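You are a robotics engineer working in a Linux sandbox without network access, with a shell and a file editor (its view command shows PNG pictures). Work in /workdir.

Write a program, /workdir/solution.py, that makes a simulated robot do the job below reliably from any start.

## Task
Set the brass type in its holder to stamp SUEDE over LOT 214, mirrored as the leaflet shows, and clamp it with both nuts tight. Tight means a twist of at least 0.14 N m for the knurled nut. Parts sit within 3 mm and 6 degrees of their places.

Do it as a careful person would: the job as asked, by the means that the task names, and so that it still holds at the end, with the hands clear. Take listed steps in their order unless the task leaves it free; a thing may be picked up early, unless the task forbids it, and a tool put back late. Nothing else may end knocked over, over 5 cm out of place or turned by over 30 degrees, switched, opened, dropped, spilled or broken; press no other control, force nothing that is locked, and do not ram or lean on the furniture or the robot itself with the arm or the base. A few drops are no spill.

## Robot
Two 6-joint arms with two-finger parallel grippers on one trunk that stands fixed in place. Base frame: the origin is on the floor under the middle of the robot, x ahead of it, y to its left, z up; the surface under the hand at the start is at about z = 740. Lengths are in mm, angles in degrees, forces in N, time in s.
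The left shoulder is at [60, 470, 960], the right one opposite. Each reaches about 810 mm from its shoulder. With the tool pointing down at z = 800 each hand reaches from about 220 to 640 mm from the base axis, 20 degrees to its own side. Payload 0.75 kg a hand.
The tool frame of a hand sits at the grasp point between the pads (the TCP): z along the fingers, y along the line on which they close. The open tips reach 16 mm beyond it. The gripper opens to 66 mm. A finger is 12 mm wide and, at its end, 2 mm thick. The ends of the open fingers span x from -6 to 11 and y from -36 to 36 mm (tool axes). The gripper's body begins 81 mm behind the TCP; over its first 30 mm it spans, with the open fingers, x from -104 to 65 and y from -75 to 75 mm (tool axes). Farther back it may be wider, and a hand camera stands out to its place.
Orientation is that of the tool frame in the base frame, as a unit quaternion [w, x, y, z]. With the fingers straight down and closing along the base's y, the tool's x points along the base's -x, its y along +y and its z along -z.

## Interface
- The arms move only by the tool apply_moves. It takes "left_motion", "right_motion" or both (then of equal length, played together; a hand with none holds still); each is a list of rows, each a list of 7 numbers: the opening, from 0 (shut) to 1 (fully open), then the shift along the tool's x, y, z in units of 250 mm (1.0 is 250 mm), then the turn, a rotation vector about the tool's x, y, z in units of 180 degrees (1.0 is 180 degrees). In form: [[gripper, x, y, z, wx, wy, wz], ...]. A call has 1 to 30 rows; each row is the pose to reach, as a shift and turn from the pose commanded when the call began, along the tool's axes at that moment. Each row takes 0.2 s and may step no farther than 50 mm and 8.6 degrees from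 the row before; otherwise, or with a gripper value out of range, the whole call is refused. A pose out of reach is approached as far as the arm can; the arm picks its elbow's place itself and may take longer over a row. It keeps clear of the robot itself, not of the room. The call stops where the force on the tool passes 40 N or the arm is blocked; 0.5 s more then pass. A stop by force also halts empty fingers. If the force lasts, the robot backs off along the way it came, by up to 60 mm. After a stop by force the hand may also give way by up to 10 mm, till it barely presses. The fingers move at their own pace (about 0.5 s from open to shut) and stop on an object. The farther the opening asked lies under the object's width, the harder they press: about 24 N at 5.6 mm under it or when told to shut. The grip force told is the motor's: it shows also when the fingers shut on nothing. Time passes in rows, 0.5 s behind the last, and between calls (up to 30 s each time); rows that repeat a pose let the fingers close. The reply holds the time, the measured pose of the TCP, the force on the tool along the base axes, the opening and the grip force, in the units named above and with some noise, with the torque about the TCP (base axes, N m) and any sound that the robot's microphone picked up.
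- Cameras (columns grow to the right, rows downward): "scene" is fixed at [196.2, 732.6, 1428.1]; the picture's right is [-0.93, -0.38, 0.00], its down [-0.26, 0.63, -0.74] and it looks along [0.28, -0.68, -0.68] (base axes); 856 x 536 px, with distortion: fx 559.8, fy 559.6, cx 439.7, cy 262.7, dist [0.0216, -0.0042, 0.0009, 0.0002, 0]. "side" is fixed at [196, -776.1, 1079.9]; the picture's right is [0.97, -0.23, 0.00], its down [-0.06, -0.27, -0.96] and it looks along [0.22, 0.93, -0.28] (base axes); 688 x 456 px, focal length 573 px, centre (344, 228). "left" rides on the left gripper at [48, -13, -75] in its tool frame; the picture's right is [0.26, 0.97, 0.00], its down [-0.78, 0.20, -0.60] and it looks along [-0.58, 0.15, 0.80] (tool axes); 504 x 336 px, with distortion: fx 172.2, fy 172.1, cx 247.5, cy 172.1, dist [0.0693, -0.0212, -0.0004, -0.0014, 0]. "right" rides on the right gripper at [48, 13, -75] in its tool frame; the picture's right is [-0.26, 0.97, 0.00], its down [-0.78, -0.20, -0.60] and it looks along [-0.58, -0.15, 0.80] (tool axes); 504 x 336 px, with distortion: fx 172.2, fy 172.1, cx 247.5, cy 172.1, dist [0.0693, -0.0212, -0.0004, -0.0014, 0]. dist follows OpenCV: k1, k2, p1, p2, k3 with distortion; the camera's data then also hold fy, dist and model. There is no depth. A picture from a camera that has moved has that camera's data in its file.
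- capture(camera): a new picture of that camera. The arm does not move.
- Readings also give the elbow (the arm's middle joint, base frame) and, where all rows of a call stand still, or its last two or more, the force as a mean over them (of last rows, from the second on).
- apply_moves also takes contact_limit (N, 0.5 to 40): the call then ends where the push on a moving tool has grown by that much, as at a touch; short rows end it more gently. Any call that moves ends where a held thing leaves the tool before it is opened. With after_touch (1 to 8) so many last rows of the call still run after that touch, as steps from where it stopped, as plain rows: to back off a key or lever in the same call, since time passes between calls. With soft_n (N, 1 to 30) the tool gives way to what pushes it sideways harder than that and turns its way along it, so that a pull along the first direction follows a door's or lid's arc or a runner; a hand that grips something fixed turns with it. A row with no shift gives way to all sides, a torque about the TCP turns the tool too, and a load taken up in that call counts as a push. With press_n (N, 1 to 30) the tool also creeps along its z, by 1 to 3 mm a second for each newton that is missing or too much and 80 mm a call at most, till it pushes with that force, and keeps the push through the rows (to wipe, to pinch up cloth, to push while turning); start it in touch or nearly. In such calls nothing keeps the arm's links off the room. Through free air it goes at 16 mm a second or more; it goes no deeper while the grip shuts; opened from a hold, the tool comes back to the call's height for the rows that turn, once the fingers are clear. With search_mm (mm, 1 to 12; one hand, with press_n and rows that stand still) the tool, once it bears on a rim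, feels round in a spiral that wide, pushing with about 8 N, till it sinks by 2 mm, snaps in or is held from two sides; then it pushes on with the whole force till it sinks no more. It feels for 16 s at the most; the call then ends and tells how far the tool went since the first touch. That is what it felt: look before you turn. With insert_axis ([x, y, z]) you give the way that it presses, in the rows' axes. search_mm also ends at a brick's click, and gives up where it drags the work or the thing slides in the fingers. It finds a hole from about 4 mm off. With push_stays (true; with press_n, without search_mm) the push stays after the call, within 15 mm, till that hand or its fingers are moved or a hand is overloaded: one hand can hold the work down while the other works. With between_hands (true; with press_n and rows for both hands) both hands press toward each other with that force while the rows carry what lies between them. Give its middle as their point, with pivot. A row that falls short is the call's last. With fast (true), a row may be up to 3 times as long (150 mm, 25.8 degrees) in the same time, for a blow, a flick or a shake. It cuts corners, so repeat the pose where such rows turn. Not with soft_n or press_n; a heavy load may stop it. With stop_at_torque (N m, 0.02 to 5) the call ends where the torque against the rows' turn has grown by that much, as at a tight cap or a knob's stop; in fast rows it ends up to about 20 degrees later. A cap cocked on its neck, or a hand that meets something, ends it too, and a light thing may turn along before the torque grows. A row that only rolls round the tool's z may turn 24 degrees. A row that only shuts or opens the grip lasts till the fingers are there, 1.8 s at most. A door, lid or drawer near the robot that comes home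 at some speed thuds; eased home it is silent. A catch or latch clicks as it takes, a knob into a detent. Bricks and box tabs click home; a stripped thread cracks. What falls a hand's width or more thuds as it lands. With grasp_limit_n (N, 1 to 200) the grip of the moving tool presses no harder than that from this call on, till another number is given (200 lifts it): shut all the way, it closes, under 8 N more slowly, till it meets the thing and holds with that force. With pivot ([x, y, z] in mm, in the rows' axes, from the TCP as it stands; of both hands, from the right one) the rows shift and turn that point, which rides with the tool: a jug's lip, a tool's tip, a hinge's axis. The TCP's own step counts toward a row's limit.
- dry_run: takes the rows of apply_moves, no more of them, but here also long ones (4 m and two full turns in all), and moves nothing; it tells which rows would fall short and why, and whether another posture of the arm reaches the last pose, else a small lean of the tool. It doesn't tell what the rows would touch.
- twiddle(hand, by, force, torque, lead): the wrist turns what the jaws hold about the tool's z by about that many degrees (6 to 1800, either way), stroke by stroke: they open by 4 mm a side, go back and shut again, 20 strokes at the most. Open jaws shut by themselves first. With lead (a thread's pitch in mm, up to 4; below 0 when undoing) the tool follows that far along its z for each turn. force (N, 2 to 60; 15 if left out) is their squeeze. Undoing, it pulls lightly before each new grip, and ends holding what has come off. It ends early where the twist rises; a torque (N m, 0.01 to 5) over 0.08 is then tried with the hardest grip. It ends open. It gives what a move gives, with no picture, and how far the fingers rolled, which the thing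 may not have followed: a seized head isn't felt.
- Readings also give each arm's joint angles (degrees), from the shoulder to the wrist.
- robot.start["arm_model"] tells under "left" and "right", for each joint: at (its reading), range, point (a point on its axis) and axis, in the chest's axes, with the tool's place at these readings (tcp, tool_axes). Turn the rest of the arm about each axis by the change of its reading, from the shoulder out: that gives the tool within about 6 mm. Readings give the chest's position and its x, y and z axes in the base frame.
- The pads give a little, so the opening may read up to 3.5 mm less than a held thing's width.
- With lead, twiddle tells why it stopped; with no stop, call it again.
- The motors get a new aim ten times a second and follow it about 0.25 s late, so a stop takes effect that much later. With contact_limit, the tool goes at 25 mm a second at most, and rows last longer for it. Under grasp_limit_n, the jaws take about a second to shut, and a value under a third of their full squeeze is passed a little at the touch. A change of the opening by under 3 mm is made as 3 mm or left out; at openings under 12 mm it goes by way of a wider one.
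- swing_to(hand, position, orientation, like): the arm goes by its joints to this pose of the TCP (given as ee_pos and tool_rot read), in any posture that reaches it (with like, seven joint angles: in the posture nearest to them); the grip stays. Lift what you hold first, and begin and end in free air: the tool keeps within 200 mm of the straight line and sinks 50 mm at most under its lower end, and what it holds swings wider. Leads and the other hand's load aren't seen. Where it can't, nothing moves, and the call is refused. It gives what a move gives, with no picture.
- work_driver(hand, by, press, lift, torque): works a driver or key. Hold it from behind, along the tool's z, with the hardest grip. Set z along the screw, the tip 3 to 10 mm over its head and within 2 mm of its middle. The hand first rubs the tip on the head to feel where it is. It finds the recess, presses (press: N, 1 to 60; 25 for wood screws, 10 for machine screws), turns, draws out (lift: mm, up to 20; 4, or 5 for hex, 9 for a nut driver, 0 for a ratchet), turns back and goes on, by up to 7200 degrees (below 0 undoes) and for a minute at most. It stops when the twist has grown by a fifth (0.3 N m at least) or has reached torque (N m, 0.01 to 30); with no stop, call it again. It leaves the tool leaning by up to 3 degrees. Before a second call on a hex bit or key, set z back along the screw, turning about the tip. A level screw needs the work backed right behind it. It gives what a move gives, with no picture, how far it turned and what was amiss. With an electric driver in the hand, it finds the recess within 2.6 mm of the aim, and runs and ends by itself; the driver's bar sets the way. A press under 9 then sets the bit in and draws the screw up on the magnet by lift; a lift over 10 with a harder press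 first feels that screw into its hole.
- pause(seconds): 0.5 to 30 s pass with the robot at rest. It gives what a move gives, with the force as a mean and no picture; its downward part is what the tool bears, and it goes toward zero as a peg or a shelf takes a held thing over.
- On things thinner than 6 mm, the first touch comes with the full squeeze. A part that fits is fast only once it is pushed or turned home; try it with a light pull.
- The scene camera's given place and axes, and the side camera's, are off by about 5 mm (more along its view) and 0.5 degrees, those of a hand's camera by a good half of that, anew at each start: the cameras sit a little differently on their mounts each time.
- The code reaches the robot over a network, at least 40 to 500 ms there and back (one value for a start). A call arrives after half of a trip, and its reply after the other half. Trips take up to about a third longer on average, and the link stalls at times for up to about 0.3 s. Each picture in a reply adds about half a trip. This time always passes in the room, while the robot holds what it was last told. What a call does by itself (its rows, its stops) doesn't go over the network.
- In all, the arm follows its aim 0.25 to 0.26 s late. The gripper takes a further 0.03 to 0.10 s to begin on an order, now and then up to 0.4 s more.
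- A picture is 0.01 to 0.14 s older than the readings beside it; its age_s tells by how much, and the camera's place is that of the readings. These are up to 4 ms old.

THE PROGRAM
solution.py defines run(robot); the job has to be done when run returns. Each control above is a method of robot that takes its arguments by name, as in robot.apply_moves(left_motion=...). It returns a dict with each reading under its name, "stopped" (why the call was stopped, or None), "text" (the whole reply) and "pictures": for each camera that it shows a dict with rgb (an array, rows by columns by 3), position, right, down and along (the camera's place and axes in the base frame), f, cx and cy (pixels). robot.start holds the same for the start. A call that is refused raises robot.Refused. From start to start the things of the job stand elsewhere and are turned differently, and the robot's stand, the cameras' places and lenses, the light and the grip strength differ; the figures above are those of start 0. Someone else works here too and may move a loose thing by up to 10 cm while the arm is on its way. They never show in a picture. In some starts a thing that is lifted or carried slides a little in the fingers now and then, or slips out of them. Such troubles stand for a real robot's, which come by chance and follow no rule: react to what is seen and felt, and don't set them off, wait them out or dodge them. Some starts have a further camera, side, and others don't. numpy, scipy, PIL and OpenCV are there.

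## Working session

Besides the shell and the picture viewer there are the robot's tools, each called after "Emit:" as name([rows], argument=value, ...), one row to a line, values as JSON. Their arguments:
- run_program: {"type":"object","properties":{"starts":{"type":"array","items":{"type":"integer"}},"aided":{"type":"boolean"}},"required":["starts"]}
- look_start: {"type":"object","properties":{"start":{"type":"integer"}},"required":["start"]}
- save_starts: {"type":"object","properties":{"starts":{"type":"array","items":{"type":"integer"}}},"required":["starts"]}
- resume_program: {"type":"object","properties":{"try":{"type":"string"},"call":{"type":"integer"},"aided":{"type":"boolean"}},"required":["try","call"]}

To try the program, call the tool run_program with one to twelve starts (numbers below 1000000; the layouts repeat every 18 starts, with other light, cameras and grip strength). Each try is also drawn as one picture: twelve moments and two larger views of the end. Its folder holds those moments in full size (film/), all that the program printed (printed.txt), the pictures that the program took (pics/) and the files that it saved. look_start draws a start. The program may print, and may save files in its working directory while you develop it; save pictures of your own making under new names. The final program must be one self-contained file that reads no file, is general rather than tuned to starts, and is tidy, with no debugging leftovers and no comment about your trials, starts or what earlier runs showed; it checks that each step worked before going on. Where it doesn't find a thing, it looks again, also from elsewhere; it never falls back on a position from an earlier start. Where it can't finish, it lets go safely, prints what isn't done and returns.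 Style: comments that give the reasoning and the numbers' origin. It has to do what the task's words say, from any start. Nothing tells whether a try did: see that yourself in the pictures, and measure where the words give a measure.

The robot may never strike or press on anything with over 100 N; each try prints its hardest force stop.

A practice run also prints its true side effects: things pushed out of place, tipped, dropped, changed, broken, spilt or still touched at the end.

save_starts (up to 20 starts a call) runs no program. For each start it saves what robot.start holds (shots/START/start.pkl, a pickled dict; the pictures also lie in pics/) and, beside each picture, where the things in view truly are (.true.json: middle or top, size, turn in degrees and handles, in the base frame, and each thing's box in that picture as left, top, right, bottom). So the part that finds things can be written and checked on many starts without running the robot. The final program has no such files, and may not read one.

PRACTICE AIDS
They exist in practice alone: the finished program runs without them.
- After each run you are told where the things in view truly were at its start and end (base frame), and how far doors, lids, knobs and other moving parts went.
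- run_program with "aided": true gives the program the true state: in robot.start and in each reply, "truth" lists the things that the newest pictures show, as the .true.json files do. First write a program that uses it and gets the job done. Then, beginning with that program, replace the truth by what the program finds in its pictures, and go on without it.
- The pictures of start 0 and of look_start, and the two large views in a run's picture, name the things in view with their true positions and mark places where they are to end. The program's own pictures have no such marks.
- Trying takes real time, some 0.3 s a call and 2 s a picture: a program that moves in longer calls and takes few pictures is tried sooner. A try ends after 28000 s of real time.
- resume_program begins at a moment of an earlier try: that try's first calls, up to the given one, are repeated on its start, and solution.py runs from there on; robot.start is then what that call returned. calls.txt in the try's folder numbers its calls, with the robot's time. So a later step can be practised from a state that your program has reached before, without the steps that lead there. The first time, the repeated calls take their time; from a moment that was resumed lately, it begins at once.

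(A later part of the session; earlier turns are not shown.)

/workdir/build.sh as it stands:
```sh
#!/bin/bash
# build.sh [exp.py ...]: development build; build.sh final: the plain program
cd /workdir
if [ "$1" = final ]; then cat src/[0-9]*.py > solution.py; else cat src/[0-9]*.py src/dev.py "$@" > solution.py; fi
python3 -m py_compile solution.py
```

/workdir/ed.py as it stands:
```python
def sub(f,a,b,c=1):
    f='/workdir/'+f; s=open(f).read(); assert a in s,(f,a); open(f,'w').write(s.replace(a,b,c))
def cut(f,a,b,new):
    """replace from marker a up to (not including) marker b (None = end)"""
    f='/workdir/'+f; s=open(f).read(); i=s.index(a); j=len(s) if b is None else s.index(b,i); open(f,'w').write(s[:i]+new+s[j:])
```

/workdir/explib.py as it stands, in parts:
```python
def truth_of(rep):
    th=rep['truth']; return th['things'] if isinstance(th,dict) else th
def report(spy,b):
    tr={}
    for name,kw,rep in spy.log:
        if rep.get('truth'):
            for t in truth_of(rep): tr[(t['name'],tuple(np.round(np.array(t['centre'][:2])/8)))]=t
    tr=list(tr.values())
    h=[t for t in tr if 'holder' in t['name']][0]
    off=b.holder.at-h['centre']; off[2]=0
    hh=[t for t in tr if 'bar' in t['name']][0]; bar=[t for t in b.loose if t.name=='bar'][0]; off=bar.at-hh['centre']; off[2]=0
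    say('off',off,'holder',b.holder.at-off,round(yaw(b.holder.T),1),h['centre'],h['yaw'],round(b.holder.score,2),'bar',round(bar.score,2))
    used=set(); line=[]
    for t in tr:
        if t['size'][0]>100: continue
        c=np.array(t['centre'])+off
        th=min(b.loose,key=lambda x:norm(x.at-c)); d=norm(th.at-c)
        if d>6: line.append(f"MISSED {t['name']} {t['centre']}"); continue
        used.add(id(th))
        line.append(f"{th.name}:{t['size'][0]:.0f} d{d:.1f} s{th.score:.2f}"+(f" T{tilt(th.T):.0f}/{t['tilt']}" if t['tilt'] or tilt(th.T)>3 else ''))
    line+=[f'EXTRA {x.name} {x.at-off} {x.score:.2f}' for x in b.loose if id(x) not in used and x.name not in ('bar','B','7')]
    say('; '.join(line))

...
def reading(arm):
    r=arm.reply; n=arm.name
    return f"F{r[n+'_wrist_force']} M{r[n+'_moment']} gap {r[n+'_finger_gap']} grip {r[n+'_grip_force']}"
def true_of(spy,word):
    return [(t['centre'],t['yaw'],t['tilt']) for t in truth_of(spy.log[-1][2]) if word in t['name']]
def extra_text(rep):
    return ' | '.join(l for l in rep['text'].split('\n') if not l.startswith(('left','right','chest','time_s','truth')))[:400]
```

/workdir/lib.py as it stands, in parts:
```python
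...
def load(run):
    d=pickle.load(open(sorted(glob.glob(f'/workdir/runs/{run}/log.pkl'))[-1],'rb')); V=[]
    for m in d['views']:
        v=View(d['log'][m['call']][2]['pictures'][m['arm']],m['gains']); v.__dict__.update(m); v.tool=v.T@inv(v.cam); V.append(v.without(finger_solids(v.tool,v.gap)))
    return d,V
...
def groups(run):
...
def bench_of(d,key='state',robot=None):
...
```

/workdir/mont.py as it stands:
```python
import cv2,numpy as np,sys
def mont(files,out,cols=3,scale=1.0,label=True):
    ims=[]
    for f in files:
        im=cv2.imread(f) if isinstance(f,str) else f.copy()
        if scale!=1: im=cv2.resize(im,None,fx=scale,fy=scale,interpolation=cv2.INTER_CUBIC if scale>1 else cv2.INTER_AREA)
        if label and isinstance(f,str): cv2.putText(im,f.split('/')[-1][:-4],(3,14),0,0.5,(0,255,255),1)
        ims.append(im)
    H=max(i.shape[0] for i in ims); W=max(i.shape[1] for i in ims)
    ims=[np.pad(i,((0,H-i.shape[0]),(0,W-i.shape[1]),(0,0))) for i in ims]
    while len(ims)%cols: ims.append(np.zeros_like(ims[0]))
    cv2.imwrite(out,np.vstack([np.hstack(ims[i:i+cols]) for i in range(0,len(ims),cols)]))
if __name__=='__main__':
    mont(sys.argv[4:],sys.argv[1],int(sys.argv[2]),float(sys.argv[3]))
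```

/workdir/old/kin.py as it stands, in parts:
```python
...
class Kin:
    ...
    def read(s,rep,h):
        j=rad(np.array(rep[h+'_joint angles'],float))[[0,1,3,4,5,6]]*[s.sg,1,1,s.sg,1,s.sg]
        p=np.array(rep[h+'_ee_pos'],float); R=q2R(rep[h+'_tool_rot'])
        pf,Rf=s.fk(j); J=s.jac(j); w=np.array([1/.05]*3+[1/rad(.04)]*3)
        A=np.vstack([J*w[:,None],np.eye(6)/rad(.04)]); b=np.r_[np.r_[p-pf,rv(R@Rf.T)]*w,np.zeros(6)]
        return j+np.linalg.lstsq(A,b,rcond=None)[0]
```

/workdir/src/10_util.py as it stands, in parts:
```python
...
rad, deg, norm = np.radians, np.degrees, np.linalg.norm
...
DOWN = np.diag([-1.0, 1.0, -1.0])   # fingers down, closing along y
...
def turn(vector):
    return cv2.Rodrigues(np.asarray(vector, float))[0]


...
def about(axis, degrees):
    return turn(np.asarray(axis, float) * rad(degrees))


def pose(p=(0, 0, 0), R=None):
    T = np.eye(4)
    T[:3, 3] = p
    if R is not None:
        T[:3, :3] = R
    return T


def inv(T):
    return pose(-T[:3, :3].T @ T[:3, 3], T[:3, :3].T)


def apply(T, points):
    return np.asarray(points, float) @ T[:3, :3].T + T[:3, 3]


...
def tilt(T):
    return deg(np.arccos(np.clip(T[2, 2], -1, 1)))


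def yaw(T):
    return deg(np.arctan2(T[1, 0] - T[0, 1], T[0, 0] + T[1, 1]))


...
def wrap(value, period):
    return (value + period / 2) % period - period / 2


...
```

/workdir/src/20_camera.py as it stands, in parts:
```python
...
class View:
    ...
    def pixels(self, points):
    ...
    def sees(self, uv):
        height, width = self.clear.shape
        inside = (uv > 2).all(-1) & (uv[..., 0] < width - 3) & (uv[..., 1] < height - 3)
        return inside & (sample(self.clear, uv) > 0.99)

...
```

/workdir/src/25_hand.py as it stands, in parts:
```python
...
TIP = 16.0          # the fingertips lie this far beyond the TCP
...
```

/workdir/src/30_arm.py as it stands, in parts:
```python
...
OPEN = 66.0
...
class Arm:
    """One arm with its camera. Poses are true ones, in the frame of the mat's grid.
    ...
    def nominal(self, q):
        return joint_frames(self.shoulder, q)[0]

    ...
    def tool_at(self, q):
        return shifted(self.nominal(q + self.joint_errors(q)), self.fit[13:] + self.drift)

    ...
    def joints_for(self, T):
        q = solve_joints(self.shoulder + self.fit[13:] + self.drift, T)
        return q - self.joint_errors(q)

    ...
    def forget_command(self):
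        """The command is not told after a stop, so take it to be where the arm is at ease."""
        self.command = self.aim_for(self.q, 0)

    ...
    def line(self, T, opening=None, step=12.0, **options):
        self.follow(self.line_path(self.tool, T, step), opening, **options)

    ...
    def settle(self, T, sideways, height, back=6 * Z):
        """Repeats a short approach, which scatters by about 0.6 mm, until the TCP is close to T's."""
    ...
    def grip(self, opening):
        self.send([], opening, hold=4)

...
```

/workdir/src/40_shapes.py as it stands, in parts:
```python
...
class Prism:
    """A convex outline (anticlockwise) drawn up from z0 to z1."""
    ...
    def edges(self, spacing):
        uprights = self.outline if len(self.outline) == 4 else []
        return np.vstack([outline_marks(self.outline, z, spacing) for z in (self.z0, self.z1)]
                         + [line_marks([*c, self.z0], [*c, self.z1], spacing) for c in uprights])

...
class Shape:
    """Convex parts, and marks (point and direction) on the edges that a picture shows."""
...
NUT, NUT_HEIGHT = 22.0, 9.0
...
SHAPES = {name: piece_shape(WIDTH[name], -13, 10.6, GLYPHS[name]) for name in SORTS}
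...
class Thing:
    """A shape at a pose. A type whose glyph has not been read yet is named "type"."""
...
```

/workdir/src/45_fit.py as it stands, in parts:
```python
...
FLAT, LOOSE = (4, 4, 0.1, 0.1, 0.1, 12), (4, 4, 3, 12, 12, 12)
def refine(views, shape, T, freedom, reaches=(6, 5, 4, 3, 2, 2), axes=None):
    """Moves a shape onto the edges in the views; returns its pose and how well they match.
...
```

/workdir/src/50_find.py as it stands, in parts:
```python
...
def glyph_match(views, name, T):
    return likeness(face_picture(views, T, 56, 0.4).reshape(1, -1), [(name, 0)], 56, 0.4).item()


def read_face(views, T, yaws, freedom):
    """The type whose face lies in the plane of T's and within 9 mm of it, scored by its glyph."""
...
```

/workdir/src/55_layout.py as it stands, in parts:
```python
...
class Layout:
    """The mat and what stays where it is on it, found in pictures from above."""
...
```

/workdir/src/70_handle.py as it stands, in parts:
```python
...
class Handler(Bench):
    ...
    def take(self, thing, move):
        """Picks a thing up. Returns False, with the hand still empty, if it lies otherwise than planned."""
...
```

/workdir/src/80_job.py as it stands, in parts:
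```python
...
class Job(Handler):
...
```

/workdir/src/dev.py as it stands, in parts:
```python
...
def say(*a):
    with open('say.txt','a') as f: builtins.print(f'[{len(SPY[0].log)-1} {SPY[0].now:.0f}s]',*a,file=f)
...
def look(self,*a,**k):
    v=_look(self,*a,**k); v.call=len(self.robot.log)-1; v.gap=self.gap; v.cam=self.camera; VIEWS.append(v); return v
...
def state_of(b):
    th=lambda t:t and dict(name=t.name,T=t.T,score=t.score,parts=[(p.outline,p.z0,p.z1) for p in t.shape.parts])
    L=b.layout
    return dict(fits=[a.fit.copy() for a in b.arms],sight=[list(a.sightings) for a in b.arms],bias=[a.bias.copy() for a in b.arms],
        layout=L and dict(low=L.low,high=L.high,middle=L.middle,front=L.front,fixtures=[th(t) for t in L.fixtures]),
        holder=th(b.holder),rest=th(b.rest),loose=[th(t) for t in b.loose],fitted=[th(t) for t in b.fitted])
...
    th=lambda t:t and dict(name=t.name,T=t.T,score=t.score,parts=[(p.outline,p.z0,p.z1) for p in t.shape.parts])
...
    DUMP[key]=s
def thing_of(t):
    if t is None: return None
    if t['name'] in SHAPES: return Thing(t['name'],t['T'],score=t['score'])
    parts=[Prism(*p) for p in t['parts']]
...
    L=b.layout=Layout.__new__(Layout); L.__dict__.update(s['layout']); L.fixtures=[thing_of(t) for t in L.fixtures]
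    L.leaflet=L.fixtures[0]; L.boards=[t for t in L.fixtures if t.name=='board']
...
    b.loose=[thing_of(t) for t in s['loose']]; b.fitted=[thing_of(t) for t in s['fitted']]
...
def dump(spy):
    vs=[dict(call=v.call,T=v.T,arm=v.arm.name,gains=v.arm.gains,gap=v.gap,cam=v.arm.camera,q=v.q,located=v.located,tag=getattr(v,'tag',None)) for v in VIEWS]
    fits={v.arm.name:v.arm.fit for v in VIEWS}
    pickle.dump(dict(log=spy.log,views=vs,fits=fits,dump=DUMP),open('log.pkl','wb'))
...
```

```bash
cd /workdir
sed -n 134,140p runs/031_start7/calls.txt | cut -c1-200
python3 - <<'E'
exec(open('/workdir/ed.py').read())
sub('src/dev.py','''def dump(spy):''','''def checkpoint(b,key,**more):
    th=lambda t:t and dict(name=t.name,T=t.T,score=t.score,parts=[(p.outline,p.z0,p.z1) for p in t.shape.parts])
    s=state_of(b); s.update(call=len(b.robot.log)-1,held=th(b.held),active=b.active and b.active.name,more=more,
        arms=[{k:copy.deepcopy(v) for k,v in a.__dict__.items() if k not in('robot','reply')} for a in b.arms],
        plain={k:copy.deepcopy(v) for k,v in b.__dict__.items() if k not in('robot','arms','layout','holder','rest','loose','fitted','active','held','random') and isinstance(v,(int,float,dict,set,list,tuple))})
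    DUMP[key]=s
def thing_of(t):
    if t is None: return None
    if t['name'] in SHAPES: return Thing(t['name'],t['T'],score=t['score'])
    parts=[Prism(*p) for p in t['parts']]
    return Thing(t['name'],t['T'],Shape(parts,[p.edges(1.8) if t['name']=='type' else p.edges(200) for p in parts]),t['score'])
def restore(spy,s):
    b=Job.__new__(Job); b.robot=spy; b.arms=[]; b.random=np.random.default_rng(0); b.__dict__.update(s.get('plain',{}))
    for a in s['arms']:
        arm=Arm.__new__(Arm); arm.__dict__.update(a); arm.robot=spy; b.arms.append(arm)
        if arm.name+'_ee_pos' in spy.start: arm.take(spy.start)
    L=b.layout=Layout.__new__(Layout); L.__dict__.update(s['layout']); L.fixtures=[thing_of(t) for t in L.fixtures]
    L.leaflet=L.fixtures[0]; L.boards=[t for t in L.fixtures if t.name=='board']
    b.holder,b.rest,b.held=(thing_of(s[k]) for k in ('holder','rest','held'))
    b.loose=[thing_of(t) for t in s['loose']]; b.fitted=[thing_of(t) for t in s['fitted']]
    b.active={a.name:a for a in b.arms}.get(s['active']); return b
def dump(spy):''')
E
cat > mkres.py <<'E'
# mkres.py RUN key -> res.py with the embedded checkpoint
exec(open('/workdir/lib.py').read()); import base64,zlib
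d,V=load(sys.argv[1]); s=d['dump'][sys.argv[2]]
if isinstance(s,tuple):
    call,st,name,cmd,H=s; b=bench_of(dict(d,dump=dict(state=st)))
    for a in b.arms:
        a.take(d['log'][call][2]); a.forget_command()
        if a.name==name:
            v=[v for v in V if v.call<=call][-1]; a.command=cmd; a.opening=0; a.drift=(v.T@inv(a.camera)-a.tool_at(v.q))[:3,3]
    for a,bi in zip(b.arms,st['bias']): a.bias=bi
    s=dict(st,call=call,held=dict(name='nut',T=H,score=1),active=name,more={},arms=[{k:v for k,v in a.__dict__.items() if k not in('robot','reply')} for a in b.arms])
open('res.py','w').write(f"import base64,zlib\nSTATE=pickle.loads(zlib.decompress(base64.b64decode({base64.b64encode(zlib.compress(pickle.dumps(s)))!r})))\n"); print('call',s['call'])
E
python3 mkres.py 031_start7 nut82
cat > exp11.py <<'E'
def main(spy):
    b=restore(spy,STATE); arm=b.active; H=b.held.T; x=82
    stud=b.holder.T@pose([x,0,0])
    def off(): return apply(inv(stud),apply(arm.tool,[0,0,TIP]))
    def Mz(): return round(float(np.dot(arm.reply[arm.name+'_moment'],arm.nominal(arm.q)[:3,2])),3)
    def tool_for(tip,roll):
        T=pose(apply(stud,[0,0,tip+TIP]),DOWN); q=arm.joints_for(T); q[5]=roll; return arm.tool_at(q)
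    say(off(),deg(arm.q),H[:3,3])
    depth=TIP-H[2,3]          # tips under the nut's middle
    z=16.3
    arm.line(tool_for(z-depth-1.5,arm.q[5]),step=2,learning=0); say('on',off(),reading(arm))
    for k in range(10):
        arm.grip(NUT+8)
        q=arm.q.copy(); q[5]=rad(-150); spin(arm,q[5])
        goal=tool_for(max(z-2.5,6.5),q[5]); arm.settle(goal,.6,.8,4*Z)
        v=arm.look(); v.tag='open'; T,s=refine([v],SHAPES['nut'],stud@pose([0,0,z]),(.3,.3,2,1,1,.01)); say('seen',(inv(stud)@T)[:3,3],round(s,2),true_of(spy,'nut')[0],true_of(spy,'holder'))
        arm.grip(0); say(k,'gripped',off(),Mz(),reading(arm))
        ms=[]
        for j in range(5):
            spin(arm,arm.q[5]+rad(60)); ms.append((Mz(),*np.round(off(),1)))
        say('  ',' '.join(str(np.array(m)) for m in ms),reading(arm),extra_text(arm.reply))
        z=(inv(stud)@T)[2,3]-300/360
def spin(arm,to,**o):
    rows=int(abs(deg(to-arm.q[5]))/20)+1; by=to-arm.q[5]
    m=[[arm.opening/OPEN,0,0,0,0,0,round(by/np.pi*(k+1)/rows,4)] for k in range(rows)]
    arm.take(arm.robot.apply_moves(**{arm.name+'_motion':m},**o)); arm.command=arm.command@pose(R=turn(Z*m[-1][6]*np.pi))
E
./build.sh explib.py res.py exp11.py
```

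```text
134 307.0 s apply_moves
135 309.5 s apply_moves
136 311.9 s apply_moves
137 314.1 s apply_moves
138 314.2 s capture
139 323.4 s twiddle
140 323.5 s capture
call 136
```

Emit:
resume_program(try="031_start7", call=136, aided=true)

```text
start 7: the program ran to its end; ended at 518 s after 115 calls; force stops 1, the hardest at 40 N; side effects: ls nut0 is still touched; picture: runs/032_start7/film.png
truly, at the start (base frame, mm): type holder middle [400.0, 200.0, 759.0], turned -1.0 degrees; brass type middle [460.0, -117.0, 763.0], turned 144.0 degrees; brass type middle [578.0, 447.0, 753.0], turned 154.0 degrees; brass type middle [439.0, 108.0, 753.0], turned 5.0 degrees; brass type middle [329.0, 399.0, 753.0], turned 31.0 degrees; brass type middle [515.0, 412.0, 753.0], turned 93.0 degrees; brass type middle [557.0, -18.0, 753.0], turned -129.0 degrees; brass type middle [564.0, 331.0, 753.0], turned -107.0 degrees; brass type middle [492.0, 113.0, 753.0], turned 168.0 degrees; spacer block middle [474.0, 408.0, 760.0], turned -143.0 degrees; brass type middle [524.0, 281.0, 753.0], turned 43.0 degrees; brass type middle [467.0, 63.0, 753.0], turned -77.0 degrees; brass type middle [330.0, -167.0, 753.0], turned -152.0 degrees; clamp bar middle [552.0, 151.0, 758.0], turned -90.0 degrees; knurled nut middle [631.0, 488.0, 744.0], turned 89.0 degrees; knurled nut middle [509.0, -153.0, 744.0], turned 176.0 degrees
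truly, at the end (base frame, mm): type holder middle [404.0, 208.0, 759.0], turned 3.0 degrees; brass type middle [460.0, -117.0, 763.0], turned 144.0 degrees; brass type middle [578.0, 447.0, 753.0], turned 154.0 degrees; brass type middle [439.0, 108.0, 753.0], turned 5.0 degrees; brass type middle [329.0, 399.0, 753.0], turned 31.0 degrees; brass type middle [515.0, 412.0, 753.0], turned 93.0 degrees; brass type middle [557.0, -18.0, 753.0], turned -129.0 degrees; brass type middle [564.0, 331.0, 753.0], turned -107.0 degrees; brass type middle [492.0, 113.0, 753.0], turned 168.0 degrees; spacer block middle [474.0, 408.0, 760.0], turned -143.0 degrees; brass type middle [524.0, 281.0, 753.0], turned 43.0 degrees; brass type middle [467.0, 63.0, 753.0], turned -77.0 degrees; brass type middle [330.0, -167.0, 753.0], turned -152.0 degrees; clamp bar middle [404.0, 211.0, 767.0], turned -177.0 degrees; knurled nut middle [486.0, 216.0, 774.0], turned 66.0 degrees; knurled nut middle [509.0, -153.0, 744.0], turned 176.0 degrees
EXC Trouble('the left arm was stopped: out of reach')
```

```bash
cd /workdir && cut -c1-420 $(ls -d runs/032* | tail -1)/say.txt
```

```text
[0 0s] [-0.05 -0.33 18.78] [ -34.14   44.87   71.67    4.2    70.   -136.03] [-0.73  0.12 14.83]
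[1 314s] on [ 2.56 -1.05 18.05] F[8.0, -4.1, 2.8] M[0.11, 0.27, 0.01] gap 19.5 grip 31.7
[6 322s] seen [-0.02  0.05 17.62] 0.07 ([485.0, 202.0, 782.0], 33.0, 15) [([400.0, 200.0, 759.0], -1.0, 0)]
[7 325s] 0 gripped [ 0.02 -0.26 13.94] 0.043 F[4.1, -2.7, -1.0] M[0.19, 0.17, -0.05] gap 21.0 grip 31.7
[12 331s]    [ 0.02  0.1   0.1  14.1 ] [ 0.03 -0.   -0.   14.4 ] [-0.03 -0.   -0.1  14.9 ] [ 0.05  0.6  -0.2  14.9 ] [-0.04  0.6  -0.3  15.  ] F[-1.8, 1.7, -0.1] M[-0.13, -0.23, 0.05] gap 21.0 grip 32.2 
[18 344s] seen [ 0.    0.13 15.  ] 0.53 ([482.0, 201.0, 780.0], 89.0, 0) [([400.0, 200.0, 759.0], -1.0, 0)]
[19 346s] 1 gripped [ 0.08 -0.52 14.14] 0.022 F[5.8, -2.8, 0.4] M[0.19, 0.19, -0.03] gap 19.5 grip 32.6
[24 352s]    [-0.04 -0.5  -0.4  14.2 ] [-0.1 -0.4 -0.1 13.9] [-0.09 -0.2   0.2  13.8 ] [-0.06  0.2   0.1  13.7 ] [-0.04  0.3  -0.2  13.5 ] F[3.0, -1.6, 0.0] M[0.13, 0.23, 0.03] gap 19.5 grip 31.9 
[31 367s] seen [ 0.    0.21 14.11] 0.55 ([482.0, 201.0, 779.0], 153.0, 0) [([400.0, 200.0, 759.0], -1.0, 0)]
[32 369s] 2 gripped [ 0.2  -0.14 11.57] 0.003 F[0.3, -0.9, -0.7] M[0.18, 0.18, -0.01] gap 20.4 grip 32.0
[37 375s]    [-0.01  0.2  -0.2  11.6 ] [-0.03  0.3  -0.3  11.4 ] [-0.03  0.2  -0.4  11.2 ] [-0.03  0.1  -0.3  11.1 ] [-0.04  0.1  -0.3  11.  ] F[-1.0, 0.9, 0.8] M[-0.11, -0.01, 0.04] gap 20.4 grip 32.3 
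[46 396s] seen [ 0.01  0.19 13.28] 0.55 ([482.0, 201.0, 778.0], -147.0, 0) [([400.0, 200.0, 759.0], -1.0, 0)]
[47 398s] 3 gripped [ 0.23 -0.33 11.57] -0.045 F[1.8, -0.4, 0.4] M[-0.19, 0.03, 0.05] gap 20.7 grip 32.4
[52 404s]    [ 0.03 -0.1  -0.3  11.5 ] [-0.02 -0.3  -0.1  11.4 ] [ 0.  -0.   0.2 11.1] [ 0.02  0.1   0.2  11.1 ] [ 0.02  0.2   0.2  10.9 ] F[-6.2, 4.0, -0.1] M[0.01, -0.17, -0.02] gap 20.7 grip 32.0 
[58 418s] seen [-0.04  0.17 12.54] 0.56 ([482.0, 201.0, 777.0], -86.0, 0) [([400.0, 200.0, 759.0], -1.0, 0)]
[59 420s] 4 gripped [ 0.17 -0.13 11.21] 0.021 F[-4.5, 3.1, 0.4] M[0.0, -0.07, -0.02] gap 19.5 grip 32.1
[64 426s]    [-0.05  0.3  -0.   11.  ] [-0.05  0.4  -0.2  10.9 ] [-0.07  0.3  -0.4  10.7 ] [-0.03  0.1  -0.3  10.6 ] [ 0.01  0.1  -0.3  10.3 ] F[-2.5, 1.5, -0.9] M[-0.13, -0.31, 0.0] gap 19.5 grip 31.7 
[69 436s] seen [-0.03  0.12 11.95] 0.53 ([482.0, 201.0, 776.0], -25.0, 0) [([400.0, 200.0, 759.0], -1.0, 0)]
[70 438s] 5 gripped [ 0.17 -0.62  9.18] 0.019 F[5.4, -5.2, 0.9] M[0.27, 0.24, -0.03] gap 20.7 grip 31.7
[75 445s]    [-0.  -0.3 -0.7  9.1] [-0.03 -0.4  -0.4   8.9 ] [-0.04 -0.2  -0.1   8.8 ] [-0.09  0.1  -0.1   8.7 ] [ 0.02  0.3  -0.3   8.6 ] F[0.3, 1.0, 0.0] M[0.07, 0.21, -0.02] gap 20.7 grip 32.5 
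[84 465s] seen [-0.08  0.07 11.48] 0.51 ([482.0, 201.0, 776.0], 34.0, 0) [([400.0, 200.0, 759.0], -1.0, 0)]
[85 467s] 6 gripped [ 0.56 -0.21  8.94] -0.029 F[-2.2, 2.4, 0.2] M[-0.32, -0.09, 0.04] gap 20.7 grip 32.2
[90 473s]    [-0.07  0.2  -0.2   8.8 ] [-0.04 -0.    0.1   8.7 ] [-0.04  0.    0.    8.6 ] [-0.05  0.4   0.1   8.4 ] [ 0.01  0.7  -0.3   8.4 ] F[1.2, -0.3, 0.8] M[0.15, 0.14, -0.02] gap 20.7 grip 31.9 
[96 486s] seen [-0.07  0.09 10.43] 0.45 ([482.0, 201.0, 775.0], 97.0, 0) [([400.0, 200.0, 759.0], -1.0, 0)]
[97 488s] 7 gripped [-0.34  0.44  7.84] 0.029 F[7.2, -3.4, -0.9] M[0.2, 0.39, -0.04] gap 19.5 grip 32.4
[102 495s]    [-0.04  0.3   0.4   7.8 ] [-0.01  0.5  -0.3   7.7 ] [-0.06  0.4  -0.9   7.5 ] [-0.  -0.5 -0.8  7.3] [-0.08 -0.9  -0.3   7.1 ] F[-1.4, 1.5, 0.5] M[-0.26, -0.25, 0.09] gap 19.5 grip 32.1 
[106 503s] seen [-0.02  0.09  9.16] 0.44 ([482.0, 201.0, 774.0], 156.0, 0) [([400.0, 200.0, 759.0], -1.0, 0)]
[107 505s] 8 gripped [-0.09  0.18  6.32] -0.031 F[-2.8, 2.8, -0.7] M[-0.29, -0.05, 0.04] gap 20.7 grip 32.3
[112 511s]    [-0.06 -0.    0.1   6.2 ] [-0.35 -1.5  -0.2   6.4 ] [-0.37 -3.7   6.7   5.9 ] [ 0.27 -1.8  11.8   6.4 ] [-0.03 -0.4  15.5   6.9 ] F[-8.3, 7.7, 1.0] M[-0.13, -0.16, 0.03] gap 0.0 grip 22.6 stops so far: 1, the hardest at 40 N
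[115 518s] Traceback (most recent call last):
  File "solution.py", line 1867, in run
    try: main(spy)
         ~~~~^^^^^
  File "solution.py", line 1920, in main
    goal=tool_for(max(z-2.5,6.5),q[5]); arm.settle(goal,.6,.8,4*Z)
                                        ~~~~~~~~~~^^^^^^^^^^^^^^^^
  File "solution.py", line 615, in settle
    self.approach(T, back, learning=max(0.7 / (1 + tries), 0.25))
    ~~~~~~~~~~~~~^^^^^^^^^^^^^^^^^^^^^^^^^^^^^^^^^^^^^^^^^^^^^^^^
  File "solution.py", line 605, in approach
    self.follow(np.vstack([self.line_path(self.tool, start, 12),
    ~~~~~~~~~~~^^^^^^^^^^^^^^^^^^^^^^^^^^^^^^^^^^^^^^^^^^^^^^^^^
                           self.joints_for(np.array([between(start, T, s) for s in shares]))]), **options)
                           ^^^^^^^^^^^^^^^^^^^^^^^^^^^^^^^^^^^^^^^^^^^^^^^^^^^^^^^^^^^^^^^^^^^^^^^^^^^^^^^
  File "solution.py", line 1831, in follow
    q0,free=self.q,learning>0; _follow(self,path,opening,ease,learning,**o)
                               ~~~~~~~^^^^^^^^^^^^^^^^^^^^^^^^^^^^^^^^^^^^^
  File "solution.py", line 569, in follow
    self.send(commands, opening, **options)
    ~~~~~~~~~^^^^^^^^^^^^^^^^^^^^^^^^^^^^^^
  File "solution.py", line 550, in send
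    raise Trouble(f"the {self.name} arm was stopped: {self.reply['stopped'] or 'out of reach'}")
<run_path>.Trouble: the left arm was stopped: out of reach
```

```bash
cd /workdir && python3 - <<'E'
exec(open('/workdir/lib.py').read())
d,V=load('032_start7')
for i in (1,2,108,109,110,111,112,113):
    r=d['log'][i][2]; print(i,r['left_ee_pos'],r['left_wrist_force'],r['left_moment'],r['left_finger_gap'],r['left_grip_force'],r['left_joint angles'][-1],r['stopped'],[l for l in r['text'].split('\n') if not l.startswith(('left','right','chest','time_s','truth'))])
print(d['log'][110][2]['truth'] if 0 else [t for t in d['log'][106][2]['truth']['things'] if 'nut' in t['name']] if isinstance(d['log'][106][2]['truth'],dict) else [t for t in d['log'][106][2]['truth'] if 'nut' in t['name']][0])
E
tail -12 runs/032_start7/calls.txt
```

```text
1 [483.9, 202.1, 798.0] [8.0, -4.1, 2.8] [0.11, 0.27, 0.01] 19.5 31.7 136.0 None []
2 [483.9, 202.1, 798.0] [0.8, -0.4, 0.1] [0.08, 0.1, 0.01] 30.6 0.0 135.9 None []
108 [481.8, 202.8, 786.3] [-10.2, 6.4, -0.2] [-0.04, -0.22, 0.06] 20.7 32.0 91.0 None []
109 [480.4, 202.5, 786.5] [-1.7, 0.9, -0.3] [-0.08, -0.23, 0.36] 20.1 31.7 31.9 None []
110 [478.5, 209.1, 786.1] [-8.4, 8.9, 6.9] [-0.11, -0.14, 0.38] 17.1 31.5 -28.3 None []
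111 [480.5, 214.0, 786.5] [-1.8, 2.6, 1.3] [0.01, -0.34, -0.28] 11.1 32.1 -45.3 stopped in row 3 (left hand): the force on the tool passed its limit at 40 N (the readings are from after the stop); the commanded pose is now the measured one ['stops so far: 1, the hardest at 40 N', 'stopped in row 3 (left hand): the force on the tool passed its limit at 40 N (the readings are from after the stop); the commanded pose is now the measured one']
112 [482.0, 217.7, 787.0] [-8.3, 7.7, 1.0] [-0.13, -0.16, 0.03] 0.0 22.6 -103.6 None ['stops so far: 1, the hardest at 40 N']
113 [478.6, 226.0, 787.3] [-4.5, 6.8, 9.2] [0.05, 0.41, -0.07] 27.3 0.1 -104.5 None ['stops so far: 1, the hardest at 40 N']
{'name': 'knurled nut', 'centre': [482.0, 201.0, 774.0], 'size': [22.0, 22.0, 9.0], 'yaw': 156.0, 'tilt': 0, 'foot_top_z': [769.0, 778.0]}
240 500.7 s apply_moves
241 503.2 s apply_moves
242 503.3 s capture
243 505.1 s apply_moves
244 506.3 s apply_moves
245 507.6 s apply_moves
246 508.9 s apply_moves
247 510.0 s apply_moves
248 511.2 s apply_moves
249 513.7 s apply_moves
250 516.9 s apply_moves
251 518.4 s apply_moves
```

```bash
cd /workdir && cat > exp12.py <<'E'
def main(spy):
    def spin(by,rows=1,g=0,**o):
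        r=spy.apply_moves(left_motion=[[g,0,0,0,0,0,round(by/180*(k+1)/rows,4)] for k in range(rows)],**o); return r
    def show(r): 
        t=[(t['yaw'],t['centre']) for t in truth_of(r) if 'nut' in t['name']][:1]
        return f"{-r['left_joint angles'][-1]:.1f} Mz {r['left_moment'][2]} gap {r['left_finger_gap']} {r['left_ee_pos']} {t} {(r['stopped'] or '')[:200]}"
    for k in range(25):
        r=spin(4); say(show(r))
        if r['left_moment'][2]>.27: break
    for k in range(3): say('hold',show(spin(0,4)))
    say('open',show(spin(0,4,.45))); say('shut',show(spin(0,4)))
    for k in range(12): say('undo',show(spin(-2)))
    say('undo',show(spin(-60,3)))
    for tq,step in ((.1,3),(.15,3),(.15,1.5),(.1,6)):
        say('stop',tq,step,show(spin(step*30,30,stop_at_torque=tq)))
        say('hold',show(spin(0,4)))
        say('undo',show(spin(-35,3)))
E
./build.sh explib.py exp12.py
```

```text
(no output)
```

Emit:
resume_program(try="032_start7", call=244, aided=true)

```text
start 7: the program ran to its end; ended at 561 s after 33 calls; force stops 0; side effects: ls nut0 is still touched; picture: runs/033_start7/film.png
truly, at the start (base frame, mm): type holder middle [400.0, 200.0, 759.0], turned -1.0 degrees; brass type middle [460.0, -117.0, 763.0], turned 144.0 degrees; brass type middle [578.0, 447.0, 753.0], turned 154.0 degrees; brass type middle [439.0, 108.0, 753.0], turned 5.0 degrees; brass type middle [329.0, 399.0, 753.0], turned 31.0 degrees; brass type middle [515.0, 412.0, 753.0], turned 93.0 degrees; brass type middle [557.0, -18.0, 753.0], turned -129.0 degrees; brass type middle [564.0, 331.0, 753.0], turned -107.0 degrees; brass type middle [492.0, 113.0, 753.0], turned 168.0 degrees; spacer block middle [474.0, 408.0, 760.0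], turned -143.0 degrees; brass type middle [524.0, 281.0, 753.0], turned 43.0 degrees; brass type middle [467.0, 63.0, 753.0], turned -77.0 degrees; brass type middle [330.0, -167.0, 753.0], turned -152.0 degrees; clamp bar middle [552.0, 151.0, 758.0], turned -90.0 degrees; knurled nut middle [631.0, 488.0, 744.0], turned 89.0 degrees; knurled nut middle [509.0, -153.0, 744.0], turned 176.0 degrees
truly, at the end (base frame, mm): type holder middle [400.0, 200.0, 759.0], turned -1.0 degrees; brass type middle [460.0, -117.0, 763.0], turned 144.0 degrees; brass type middle [578.0, 447.0, 753.0], turned 154.0 degrees; brass type middle [439.0, 108.0, 753.0], turned 5.0 degrees; brass type middle [329.0, 399.0, 753.0], turned 31.0 degrees; brass type middle [515.0, 412.0, 753.0], turned 93.0 degrees; brass type middle [557.0, -18.0, 753.0], turned -129.0 degrees; brass type middle [564.0, 331.0, 753.0], turned -107.0 degrees; brass type middle [492.0, 113.0, 753.0], turned 168.0 degrees; spacer block middle [474.0, 408.0, 760.0], turned -143.0 degrees; brass type middle [524.0, 281.0, 753.0], turned 43.0 degrees; brass type middle [467.0, 63.0, 753.0], turned -77.0 degrees; brass type middle [330.0, -167.0, 753.0], turned -152.0 degrees; clamp bar middle [400.0, 202.0, 767.0], turned 179.0 degrees; knurled nut middle [482.0, 201.0, 774.0], turned 124.0 degrees; knurled nut middle [509.0, -153.0, 744.0], turned 176.0 degrees
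```

```bash
cd /workdir && cut -c1-320 $(ls -d runs/033* | tail -1)/say.txt
```

```text
[1 507s] -86.7 Mz 0.11 gap 20.7 [481.9, 202.9, 786.3] [(94.0, [482.0, 201.0, 774.0])] 
[2 508s] -83.0 Mz 0.17 gap 20.7 [482.0, 202.8, 786.3] [(90.0, [482.0, 201.0, 774.0])] 
[3 509s] -79.3 Mz 0.28 gap 20.7 [482.0, 202.9, 786.3] [(86.0, [482.0, 201.0, 774.0])] 
[4 510s] hold -78.9 Mz 0.17 gap 20.7 [482.0, 202.8, 786.3] [(86.0, [482.0, 201.0, 774.0])] 
[5 512s] hold -78.8 Mz 0.15 gap 20.7 [482.0, 202.9, 786.3] [(86.0, [482.0, 201.0, 774.0])] 
[6 513s] hold -78.7 Mz 0.15 gap 20.7 [482.0, 202.9, 786.3] [(86.0, [482.0, 201.0, 774.0])] 
[7 515s] open -78.2 Mz 0.11 gap 29.7 [482.1, 202.9, 786.6] [(86.0, [482.0, 201.0, 774.0])] 
[8 516s] shut -78.2 Mz 0.02 gap 20.7 [481.9, 202.9, 786.8] [(86.0, [482.0, 201.0, 774.0])] 
[9 517s] undo -78.8 Mz -0.19 gap 20.7 [482.0, 202.9, 786.7] [(86.0, [482.0, 201.0, 774.0])] 
[10 518s] undo -81.8 Mz -0.1 gap 20.7 [482.1, 203.1, 786.7] [(86.0, [482.0, 201.0, 774.0])] 
[11 519s] undo -82.9 Mz -0.14 gap 20.7 [482.0, 203.0, 786.8] [(86.0, [482.0, 201.0, 774.0])] 
[12 520s] undo -85.5 Mz -0.05 gap 20.4 [482.1, 203.1, 786.8] [(86.0, [482.0, 201.0, 774.0])] 
[13 520s] undo -87.8 Mz 0.03 gap 20.1 [481.9, 202.8, 786.8] [(86.0, [482.0, 201.0, 774.0])] 
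[14 521s] undo -89.9 Mz 0.1 gap 19.8 [481.7, 202.5, 786.8] [(86.0, [482.0, 201.0, 774.0])] 
[15 522s] undo -92.1 Mz 0.0 gap 19.5 [481.5, 202.1, 787.0] [(86.0, [482.0, 201.0, 774.0])] 
[16 523s] undo -93.8 Mz -0.08 gap 19.5 [481.5, 202.1, 787.0] [(86.0, [482.0, 201.0, 774.0])] 
[17 524s] undo -94.9 Mz -0.17 gap 19.5 [481.6, 202.2, 787.0] [(86.0, [482.0, 201.0, 774.0])] 
[18 525s] undo -97.0 Mz -0.22 gap 19.5 [481.6, 202.3, 787.0] [(86.0, [482.0, 201.0, 774.0])] 
[19 526s] undo -99.0 Mz -0.23 gap 19.5 [481.6, 202.3, 787.1] [(88.0, [482.0, 201.0, 774.0])] 
[20 527s] undo -100.8 Mz -0.23 gap 19.5 [481.6, 202.3, 787.0] [(89.0, [482.0, 201.0, 774.0])] 
[21 528s] undo -161.3 Mz -0.08 gap 19.5 [481.8, 202.3, 787.2] [(150.0, [482.0, 201.0, 774.0])] 
[22 533s] stop 0.1 3 -103.3 Mz -0.17 gap 19.2 [481.6, 202.3, 787.1] [(93.0, [482.0, 201.0, 774.0])] stopped in row 21 (left hand): the torque grew by the amount asked; the commanded pose is now the measured one
[23 534s] hold -103.5 Mz -0.14 gap 19.5 [481.6, 202.3, 787.1] [(93.0, [482.0, 201.0, 774.0])] 
[24 536s] undo -138.5 Mz -0.01 gap 19.5 [481.8, 202.3, 787.2] [(128.0, [482.0, 201.0, 774.0])] 
[25 541s] stop 0.15 3 -94.6 Mz -0.16 gap 19.5 [481.8, 202.5, 787.1] [(86.0, [482.0, 201.0, 774.0])] stopped in row 16 (left hand): the torque grew by the amount asked; the commanded pose is now the measured one
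[26 543s] hold -94.7 Mz -0.12 gap 19.5 [481.8, 202.5, 787.1] [(86.0, [482.0, 201.0, 774.0])] 
[27 544s] undo -129.9 Mz -0.1 gap 19.2 [481.8, 202.6, 787.1] [(120.0, [482.0, 201.0, 774.0])] 
[28 553s] stop 0.15 1.5 -95.0 Mz -0.06 gap 19.5 [481.8, 202.5, 787.1] [(86.0, [482.0, 201.0, 774.0])] stopped in row 25 (left hand): the torque grew by the amount asked; the commanded pose is now the measured one
[29 555s] hold -95.0 Mz -0.06 gap 19.5 [481.8, 202.5, 787.1] [(86.0, [482.0, 201.0, 774.0])] 
[30 556s] undo -129.8 Mz 0.05 gap 19.2 [481.8, 202.5, 787.1] [(120.0, [482.0, 201.0, 774.0])] 
[31 558s] stop 0.1 6 -98.6 Mz -0.23 gap 19.5 [481.7, 202.6, 787.2] [(89.0, [482.0, 201.0, 774.0])] stopped in row 6 (left hand): the torque grew by the amount asked; the commanded pose is now the measured one
[32 560s] hold -98.9 Mz -0.19 gap 19.2 [481.8, 202.6, 787.2] [(89.0, [482.0, 201.0, 774.0])] 
[33 561s] undo -134.2 Mz 0.01 gap 19.2 [481.8, 202.6, 787.2] [(124.0, [482.0, 201.0, 774.0])] 
```

```bash
cd /workdir && python3 - <<'E'
import pickle,glob
seen={}
for f in sorted(glob.glob('runs/*/log.pkl')):
    s=f.split('/')[1].split('_')[1]
    if s in seen: continue
    try: d=pickle.load(open(f,'rb')); L=d['log'] if isinstance(d,dict) else d
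    except Exception as e: continue
    g=[max([r[-1].get(h+'_grip_force',0) for r in L if isinstance(r[-1],dict)]+[0]) for h in('left','right')]
    if max(g)>5: seen[s]=g
print(seen)
E
cat > exp12.py <<'E'
def main(spy):
    def spin(by,rows=1,g=0,**o):
        r=spy.apply_moves(left_motion=[[g,0,0,0,0,0,round(by/180*(k+1)/rows,4)] for k in range(rows)],**o); return r
    def mz(r):
        w,x,y,z=r['left_tool_rot']; return round(-float(np.dot(r['left_moment'],Rotation.from_quat([x,y,z,w]).as_matrix()[:,2])),2)
    def nut(r): return [t['yaw'] for t in truth_of(r) if 'nut' in t['name']][0]
    spin(0,4,.5)
    for k in range(2):
        spin(-45,3,.5)
        say('free',[mz(spin(3,1,.5)) for k in range(15)])
    say('still',[mz(spin(0,1,.5)) for k in range(8)])
    spin(0,4)
    for lim in (200,200,200,22,16):
        spin(0,6,grasp_limit_n=lim)
        spin(-20,2); out=[]
        for k in range(22):
            r=spin(2); out.append((nut(r),mz(r),r['left_finger_gap']))
            if mz(r)>.3: break
        say(lim,r['left_grip_force'],' '.join('%d:%.2f/%.1f'%o for o in out))
        r=spin(-14,2); say(nut(r),r['left_ee_pos'])
E
./build.sh explib.py exp12.py
```

```text
{'start0': [18.9, 0.1], 'start1': [26.3, 25.9], 'start2': [22.2, 22.2], 'start3': [26.1, 26.4], 'start4': [25.3, 25.4], 'start6': [25.8, 25.7], 'start8': [25.8, 26.0], 'start7': [32.7, 32.4]}
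```

Emit:
resume_program(try="032_start7", call=244, aided=true)

```text
start 7: the program ran to its end; ended at 632 s after 137 calls; force stops 0; side effects: ls nut0 is still touched; picture: runs/034_start7/film.png
truly, at the start (base frame, mm): type holder middle [400.0, 200.0, 759.0], turned -1.0 degrees; brass type middle [460.0, -117.0, 763.0], turned 144.0 degrees; brass type middle [578.0, 447.0, 753.0], turned 154.0 degrees; brass type middle [439.0, 108.0, 753.0], turned 5.0 degrees; brass type middle [329.0, 399.0, 753.0], turned 31.0 degrees; brass type middle [515.0, 412.0, 753.0], turned 93.0 degrees; brass type middle [557.0, -18.0, 753.0], turned -129.0 degrees; brass type middle [564.0, 331.0, 753.0], turned -107.0 degrees; brass type middle [492.0, 113.0, 753.0], turned 168.0 degrees; spacer block middle [474.0, 408.0, 760.0], turned -143.0 degrees; brass type middle [524.0, 281.0, 753.0], turned 43.0 degrees; brass type middle [467.0, 63.0, 753.0], turned -77.0 degrees; brass type middle [330.0, -167.0, 753.0], turned -152.0 degrees; clamp bar middle [552.0, 151.0, 758.0], turned -90.0 degrees; knurled nut middle [631.0, 488.0, 744.0], turned 89.0 degrees; knurled nut middle [509.0, -153.0, 744.0], turned 176.0 degrees
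truly, at the end (base frame, mm): type holder middle [400.0, 200.0, 759.0], turned -1.0 degrees; brass type middle [460.0, -117.0, 763.0], turned 144.0 degrees; brass type middle [578.0, 447.0, 753.0], turned 154.0 degrees; brass type middle [439.0, 108.0, 753.0], turned 5.0 degrees; brass type middle [329.0, 399.0, 753.0], turned 31.0 degrees; brass type middle [557.0, -18.0, 753.0], turned -129.0 degrees; brass type middle [564.0, 331.0, 753.0], turned -107.0 degrees; brass type middle [492.0, 113.0, 753.0], turned 168.0 degrees; spacer block middle [474.0, 408.0, 760.0], turned -143.0 degrees; brass type middle [524.0, 281.0, 753.0], turned 43.0 degrees; brass type middle [467.0, 63.0, 753.0], turned -77.0 degrees; brass type middle [330.0, -167.0, 753.0], turned -152.0 degrees; clamp bar middle [400.0, 202.0, 767.0], turned 178.0 degrees; knurled nut middle [482.0, 201.0, 774.0], turned 89.0 degrees; knurled nut middle [509.0, -153.0, 744.0], turned 176.0 degrees; clamp rest middle [552.0, 151.0, 748.0], turned -90.0 degrees
```

```bash
cd /workdir && cut -c1-420 $(ls -d runs/034* | tail -1)/say.txt
```

```text
[17 523s] free [0.02, -0.03, -0.01, -0.0, -0.0, 0.09, -0.01, 0.08, 0.08, -0.01, 0.0, -0.03, -0.02, -0.05, -0.03]
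[33 537s] free [0.02, -0.03, -0.06, 0.01, 0.09, 0.01, 0.07, -0.04, -0.03, -0.02, 0.06, 0.05, 0.09, 0.04, -0.02]
[41 543s] still [-0.01, 0.01, 0.01, 0.01, 0.03, 0.02, 0.03, 0.01]
[60 561s] 200 32.1 116:0.02/20.7 114:-0.00/20.7 111:0.02/20.7 110:0.13/20.7 108:0.04/20.7 106:0.02/20.7 104:0.02/20.7 102:0.01/20.7 100:0.05/20.7 98:0.04/20.7 96:0.11/20.7 94:0.12/20.7 93:0.25/20.7 91:0.29/20.7 89:0.19/20.7 87:0.33/20.7
[61 562s] 87.0 [481.7, 202.1, 789.6]
[72 573s] 200 32.2 101:0.12/19.2 99:0.08/19.2 97:0.16/19.2 95:0.20/19.2 93:0.24/19.2 91:0.26/19.2 89:0.20/19.5 88:0.28/19.5 87:0.32/19.5
[73 574s] 96.0 [481.8, 202.0, 789.5]
[91 590s] 200 32.0 116:0.09/19.2 114:0.01/19.2 112:0.09/19.2 110:0.10/19.2 108:0.06/19.2 106:0.01/19.2 104:0.10/19.2 102:0.13/19.2 100:0.08/19.2 99:0.17/19.2 97:0.19/19.2 95:0.26/19.2 93:0.22/19.2 91:0.26/19.2 89:0.27/19.2 88:0.31/19.5
[92 591s] 99.0 [481.7, 201.9, 789.6]
[111 608s] 22 20.5 118:0.11/19.5 116:0.00/19.5 114:-0.01/19.5 112:0.06/19.5 110:0.02/19.5 108:0.04/19.5 106:-0.03/19.5 104:0.12/19.5 103:0.14/19.5 100:0.14/19.5 99:0.17/19.5 97:0.21/19.5 95:0.19/19.5 94:0.26/19.5 92:0.24/19.5 91:0.30/19.5 90:0.31/19.5
[112 609s] 98.0 [481.7, 201.7, 789.6]
[136 630s] 16 18.0 117:0.08/19.8 115:0.01/19.8 113:0.14/19.8 111:0.10/19.8 109:0.09/19.8 107:0.05/19.8 105:0.13/19.8 103:0.04/19.8 102:0.15/19.8 100:0.14/19.8 98:0.17/19.8 97:0.18/19.8 96:0.17/19.8 94:0.18/19.8 93:0.25/19.8 92:0.23/19.8 91:0.23/19.8 90:0.24/19.8 90:0.23/19.8 90:0.25/20.1 90:0.18/20.1 89:0.18/20.1
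[137 632s] 89.0 [481.0, 199.5, 789.5]
```

```bash
cd /workdir
cat > m37.py <<'E'
exec(open('/workdir/lib.py').read())
for run in sorted(glob.glob('runs/01[01]_*')):
    run=run.split('/')[1]; G,V=groups(run)
    for t,c,vs in G:
        if t['name']=='brass type' and t['size'][0]==20 and not t['tilt'] and vs:
            def both(vs):
                r=[]
                for f in (0,180):
                    T,s=refine(vs,SHAPES['S'],pose(c,about(Z,t['yaw']+f)),FLAT,(4,3,2,2,2)); r.append((glyph_match(vs,'S',T),s))
                return np.array(r)
            r=both(vs); print(run,len(vs),'all',r.ravel().round(3),'single',[ (round(norm(v.eye-c)),*(1000*(both([v])[0]-both([v])[1])).round().astype(int).tolist()) for v in vs])
        if t['name']=='brass type' and t['size'][0]==19 and not t['tilt'] and vs: print('   E',wrap(yaw(read_face(vs,pose(c),range(0,360,10),FLAT).T)-t['yaw'],360).round())
E
python3 m37.py
```

```text
010_start0 5 all [0.97 0.64 0.96 0.62] single [(113, 19, 7), (107, 18, 7), (108, 11, 16), (108, 12, 19), (111, 9, 11)]
   E -0.0
010_start3 4 all [0.09 0.2  0.07 0.2 ] single [(92, 32, 47), (91, -75, 10), (93, -7, -18), (88, 46, 27)]
   E -1.0
```

```bash
cd /workdir && cat > m37.py <<'E'
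exec(open('/workdir/lib.py').read()); exec(open('explib.py').read().split('def report')[0])
done=set()
for run in sorted(glob.glob('runs/0[123]*_*/log.pkl')):
    run=run.split('/')[1]
    try: d,V=load(run); b=bench_of(d)
    except Exception as e: continue
    S=[t for t in b.loose if t.name=='S' and tilt(t.T)<3]
    tr=[t for n,kw,r in d['log'] if r.get('truth') for t in truth_of(r) if t['name']=='brass type' and t['size'][0]==20]
    if not S or not tr or run.split('_')[1] in done: continue
    done.add(run.split('_')[1]); S=S[0]; t=tr[0]
    def both(vs):
        r=[]
        for f in (0,180):
            T,s=refine(vs,SHAPES['S'],pose(S.at,about(Z,t['yaw']+f)),FLAT,(3,2,2,2)); r.append(glyph_match(vs,'S',T))
        return r
    vs=sorted([v for v in V if v.sees(v.pixels([S.at+12*Z]))[0]],key=lambda v:norm(v.eye-S.at))[:7]
    print(run,'survey ok',abs(wrap(yaw(S.T)-t['yaw'],360))<20,[(round(norm(v.eye-S.at)),round(both([v])[0],2),round(1000*np.subtract(*both([v])))) for v in vs if both([v])[0]>.7])
E
python3 m37.py | sed 's/np.float64//g'
```

```text
015_start0 survey ok True [(213, 0.93, 9), (233, 0.94, 11), (324, 0.86, 11)]
018_start7 survey ok True [(128, 0.91, 13), (156, 0.9, 15), (188, 0.94, 8), (202, 0.93, 7), (209, 0.87, 4), (248, 0.86, 10)]
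029_start4 survey ok True [(145, 0.93, 10), (156, 0.83, 16), (214, 0.88, 15)]
```

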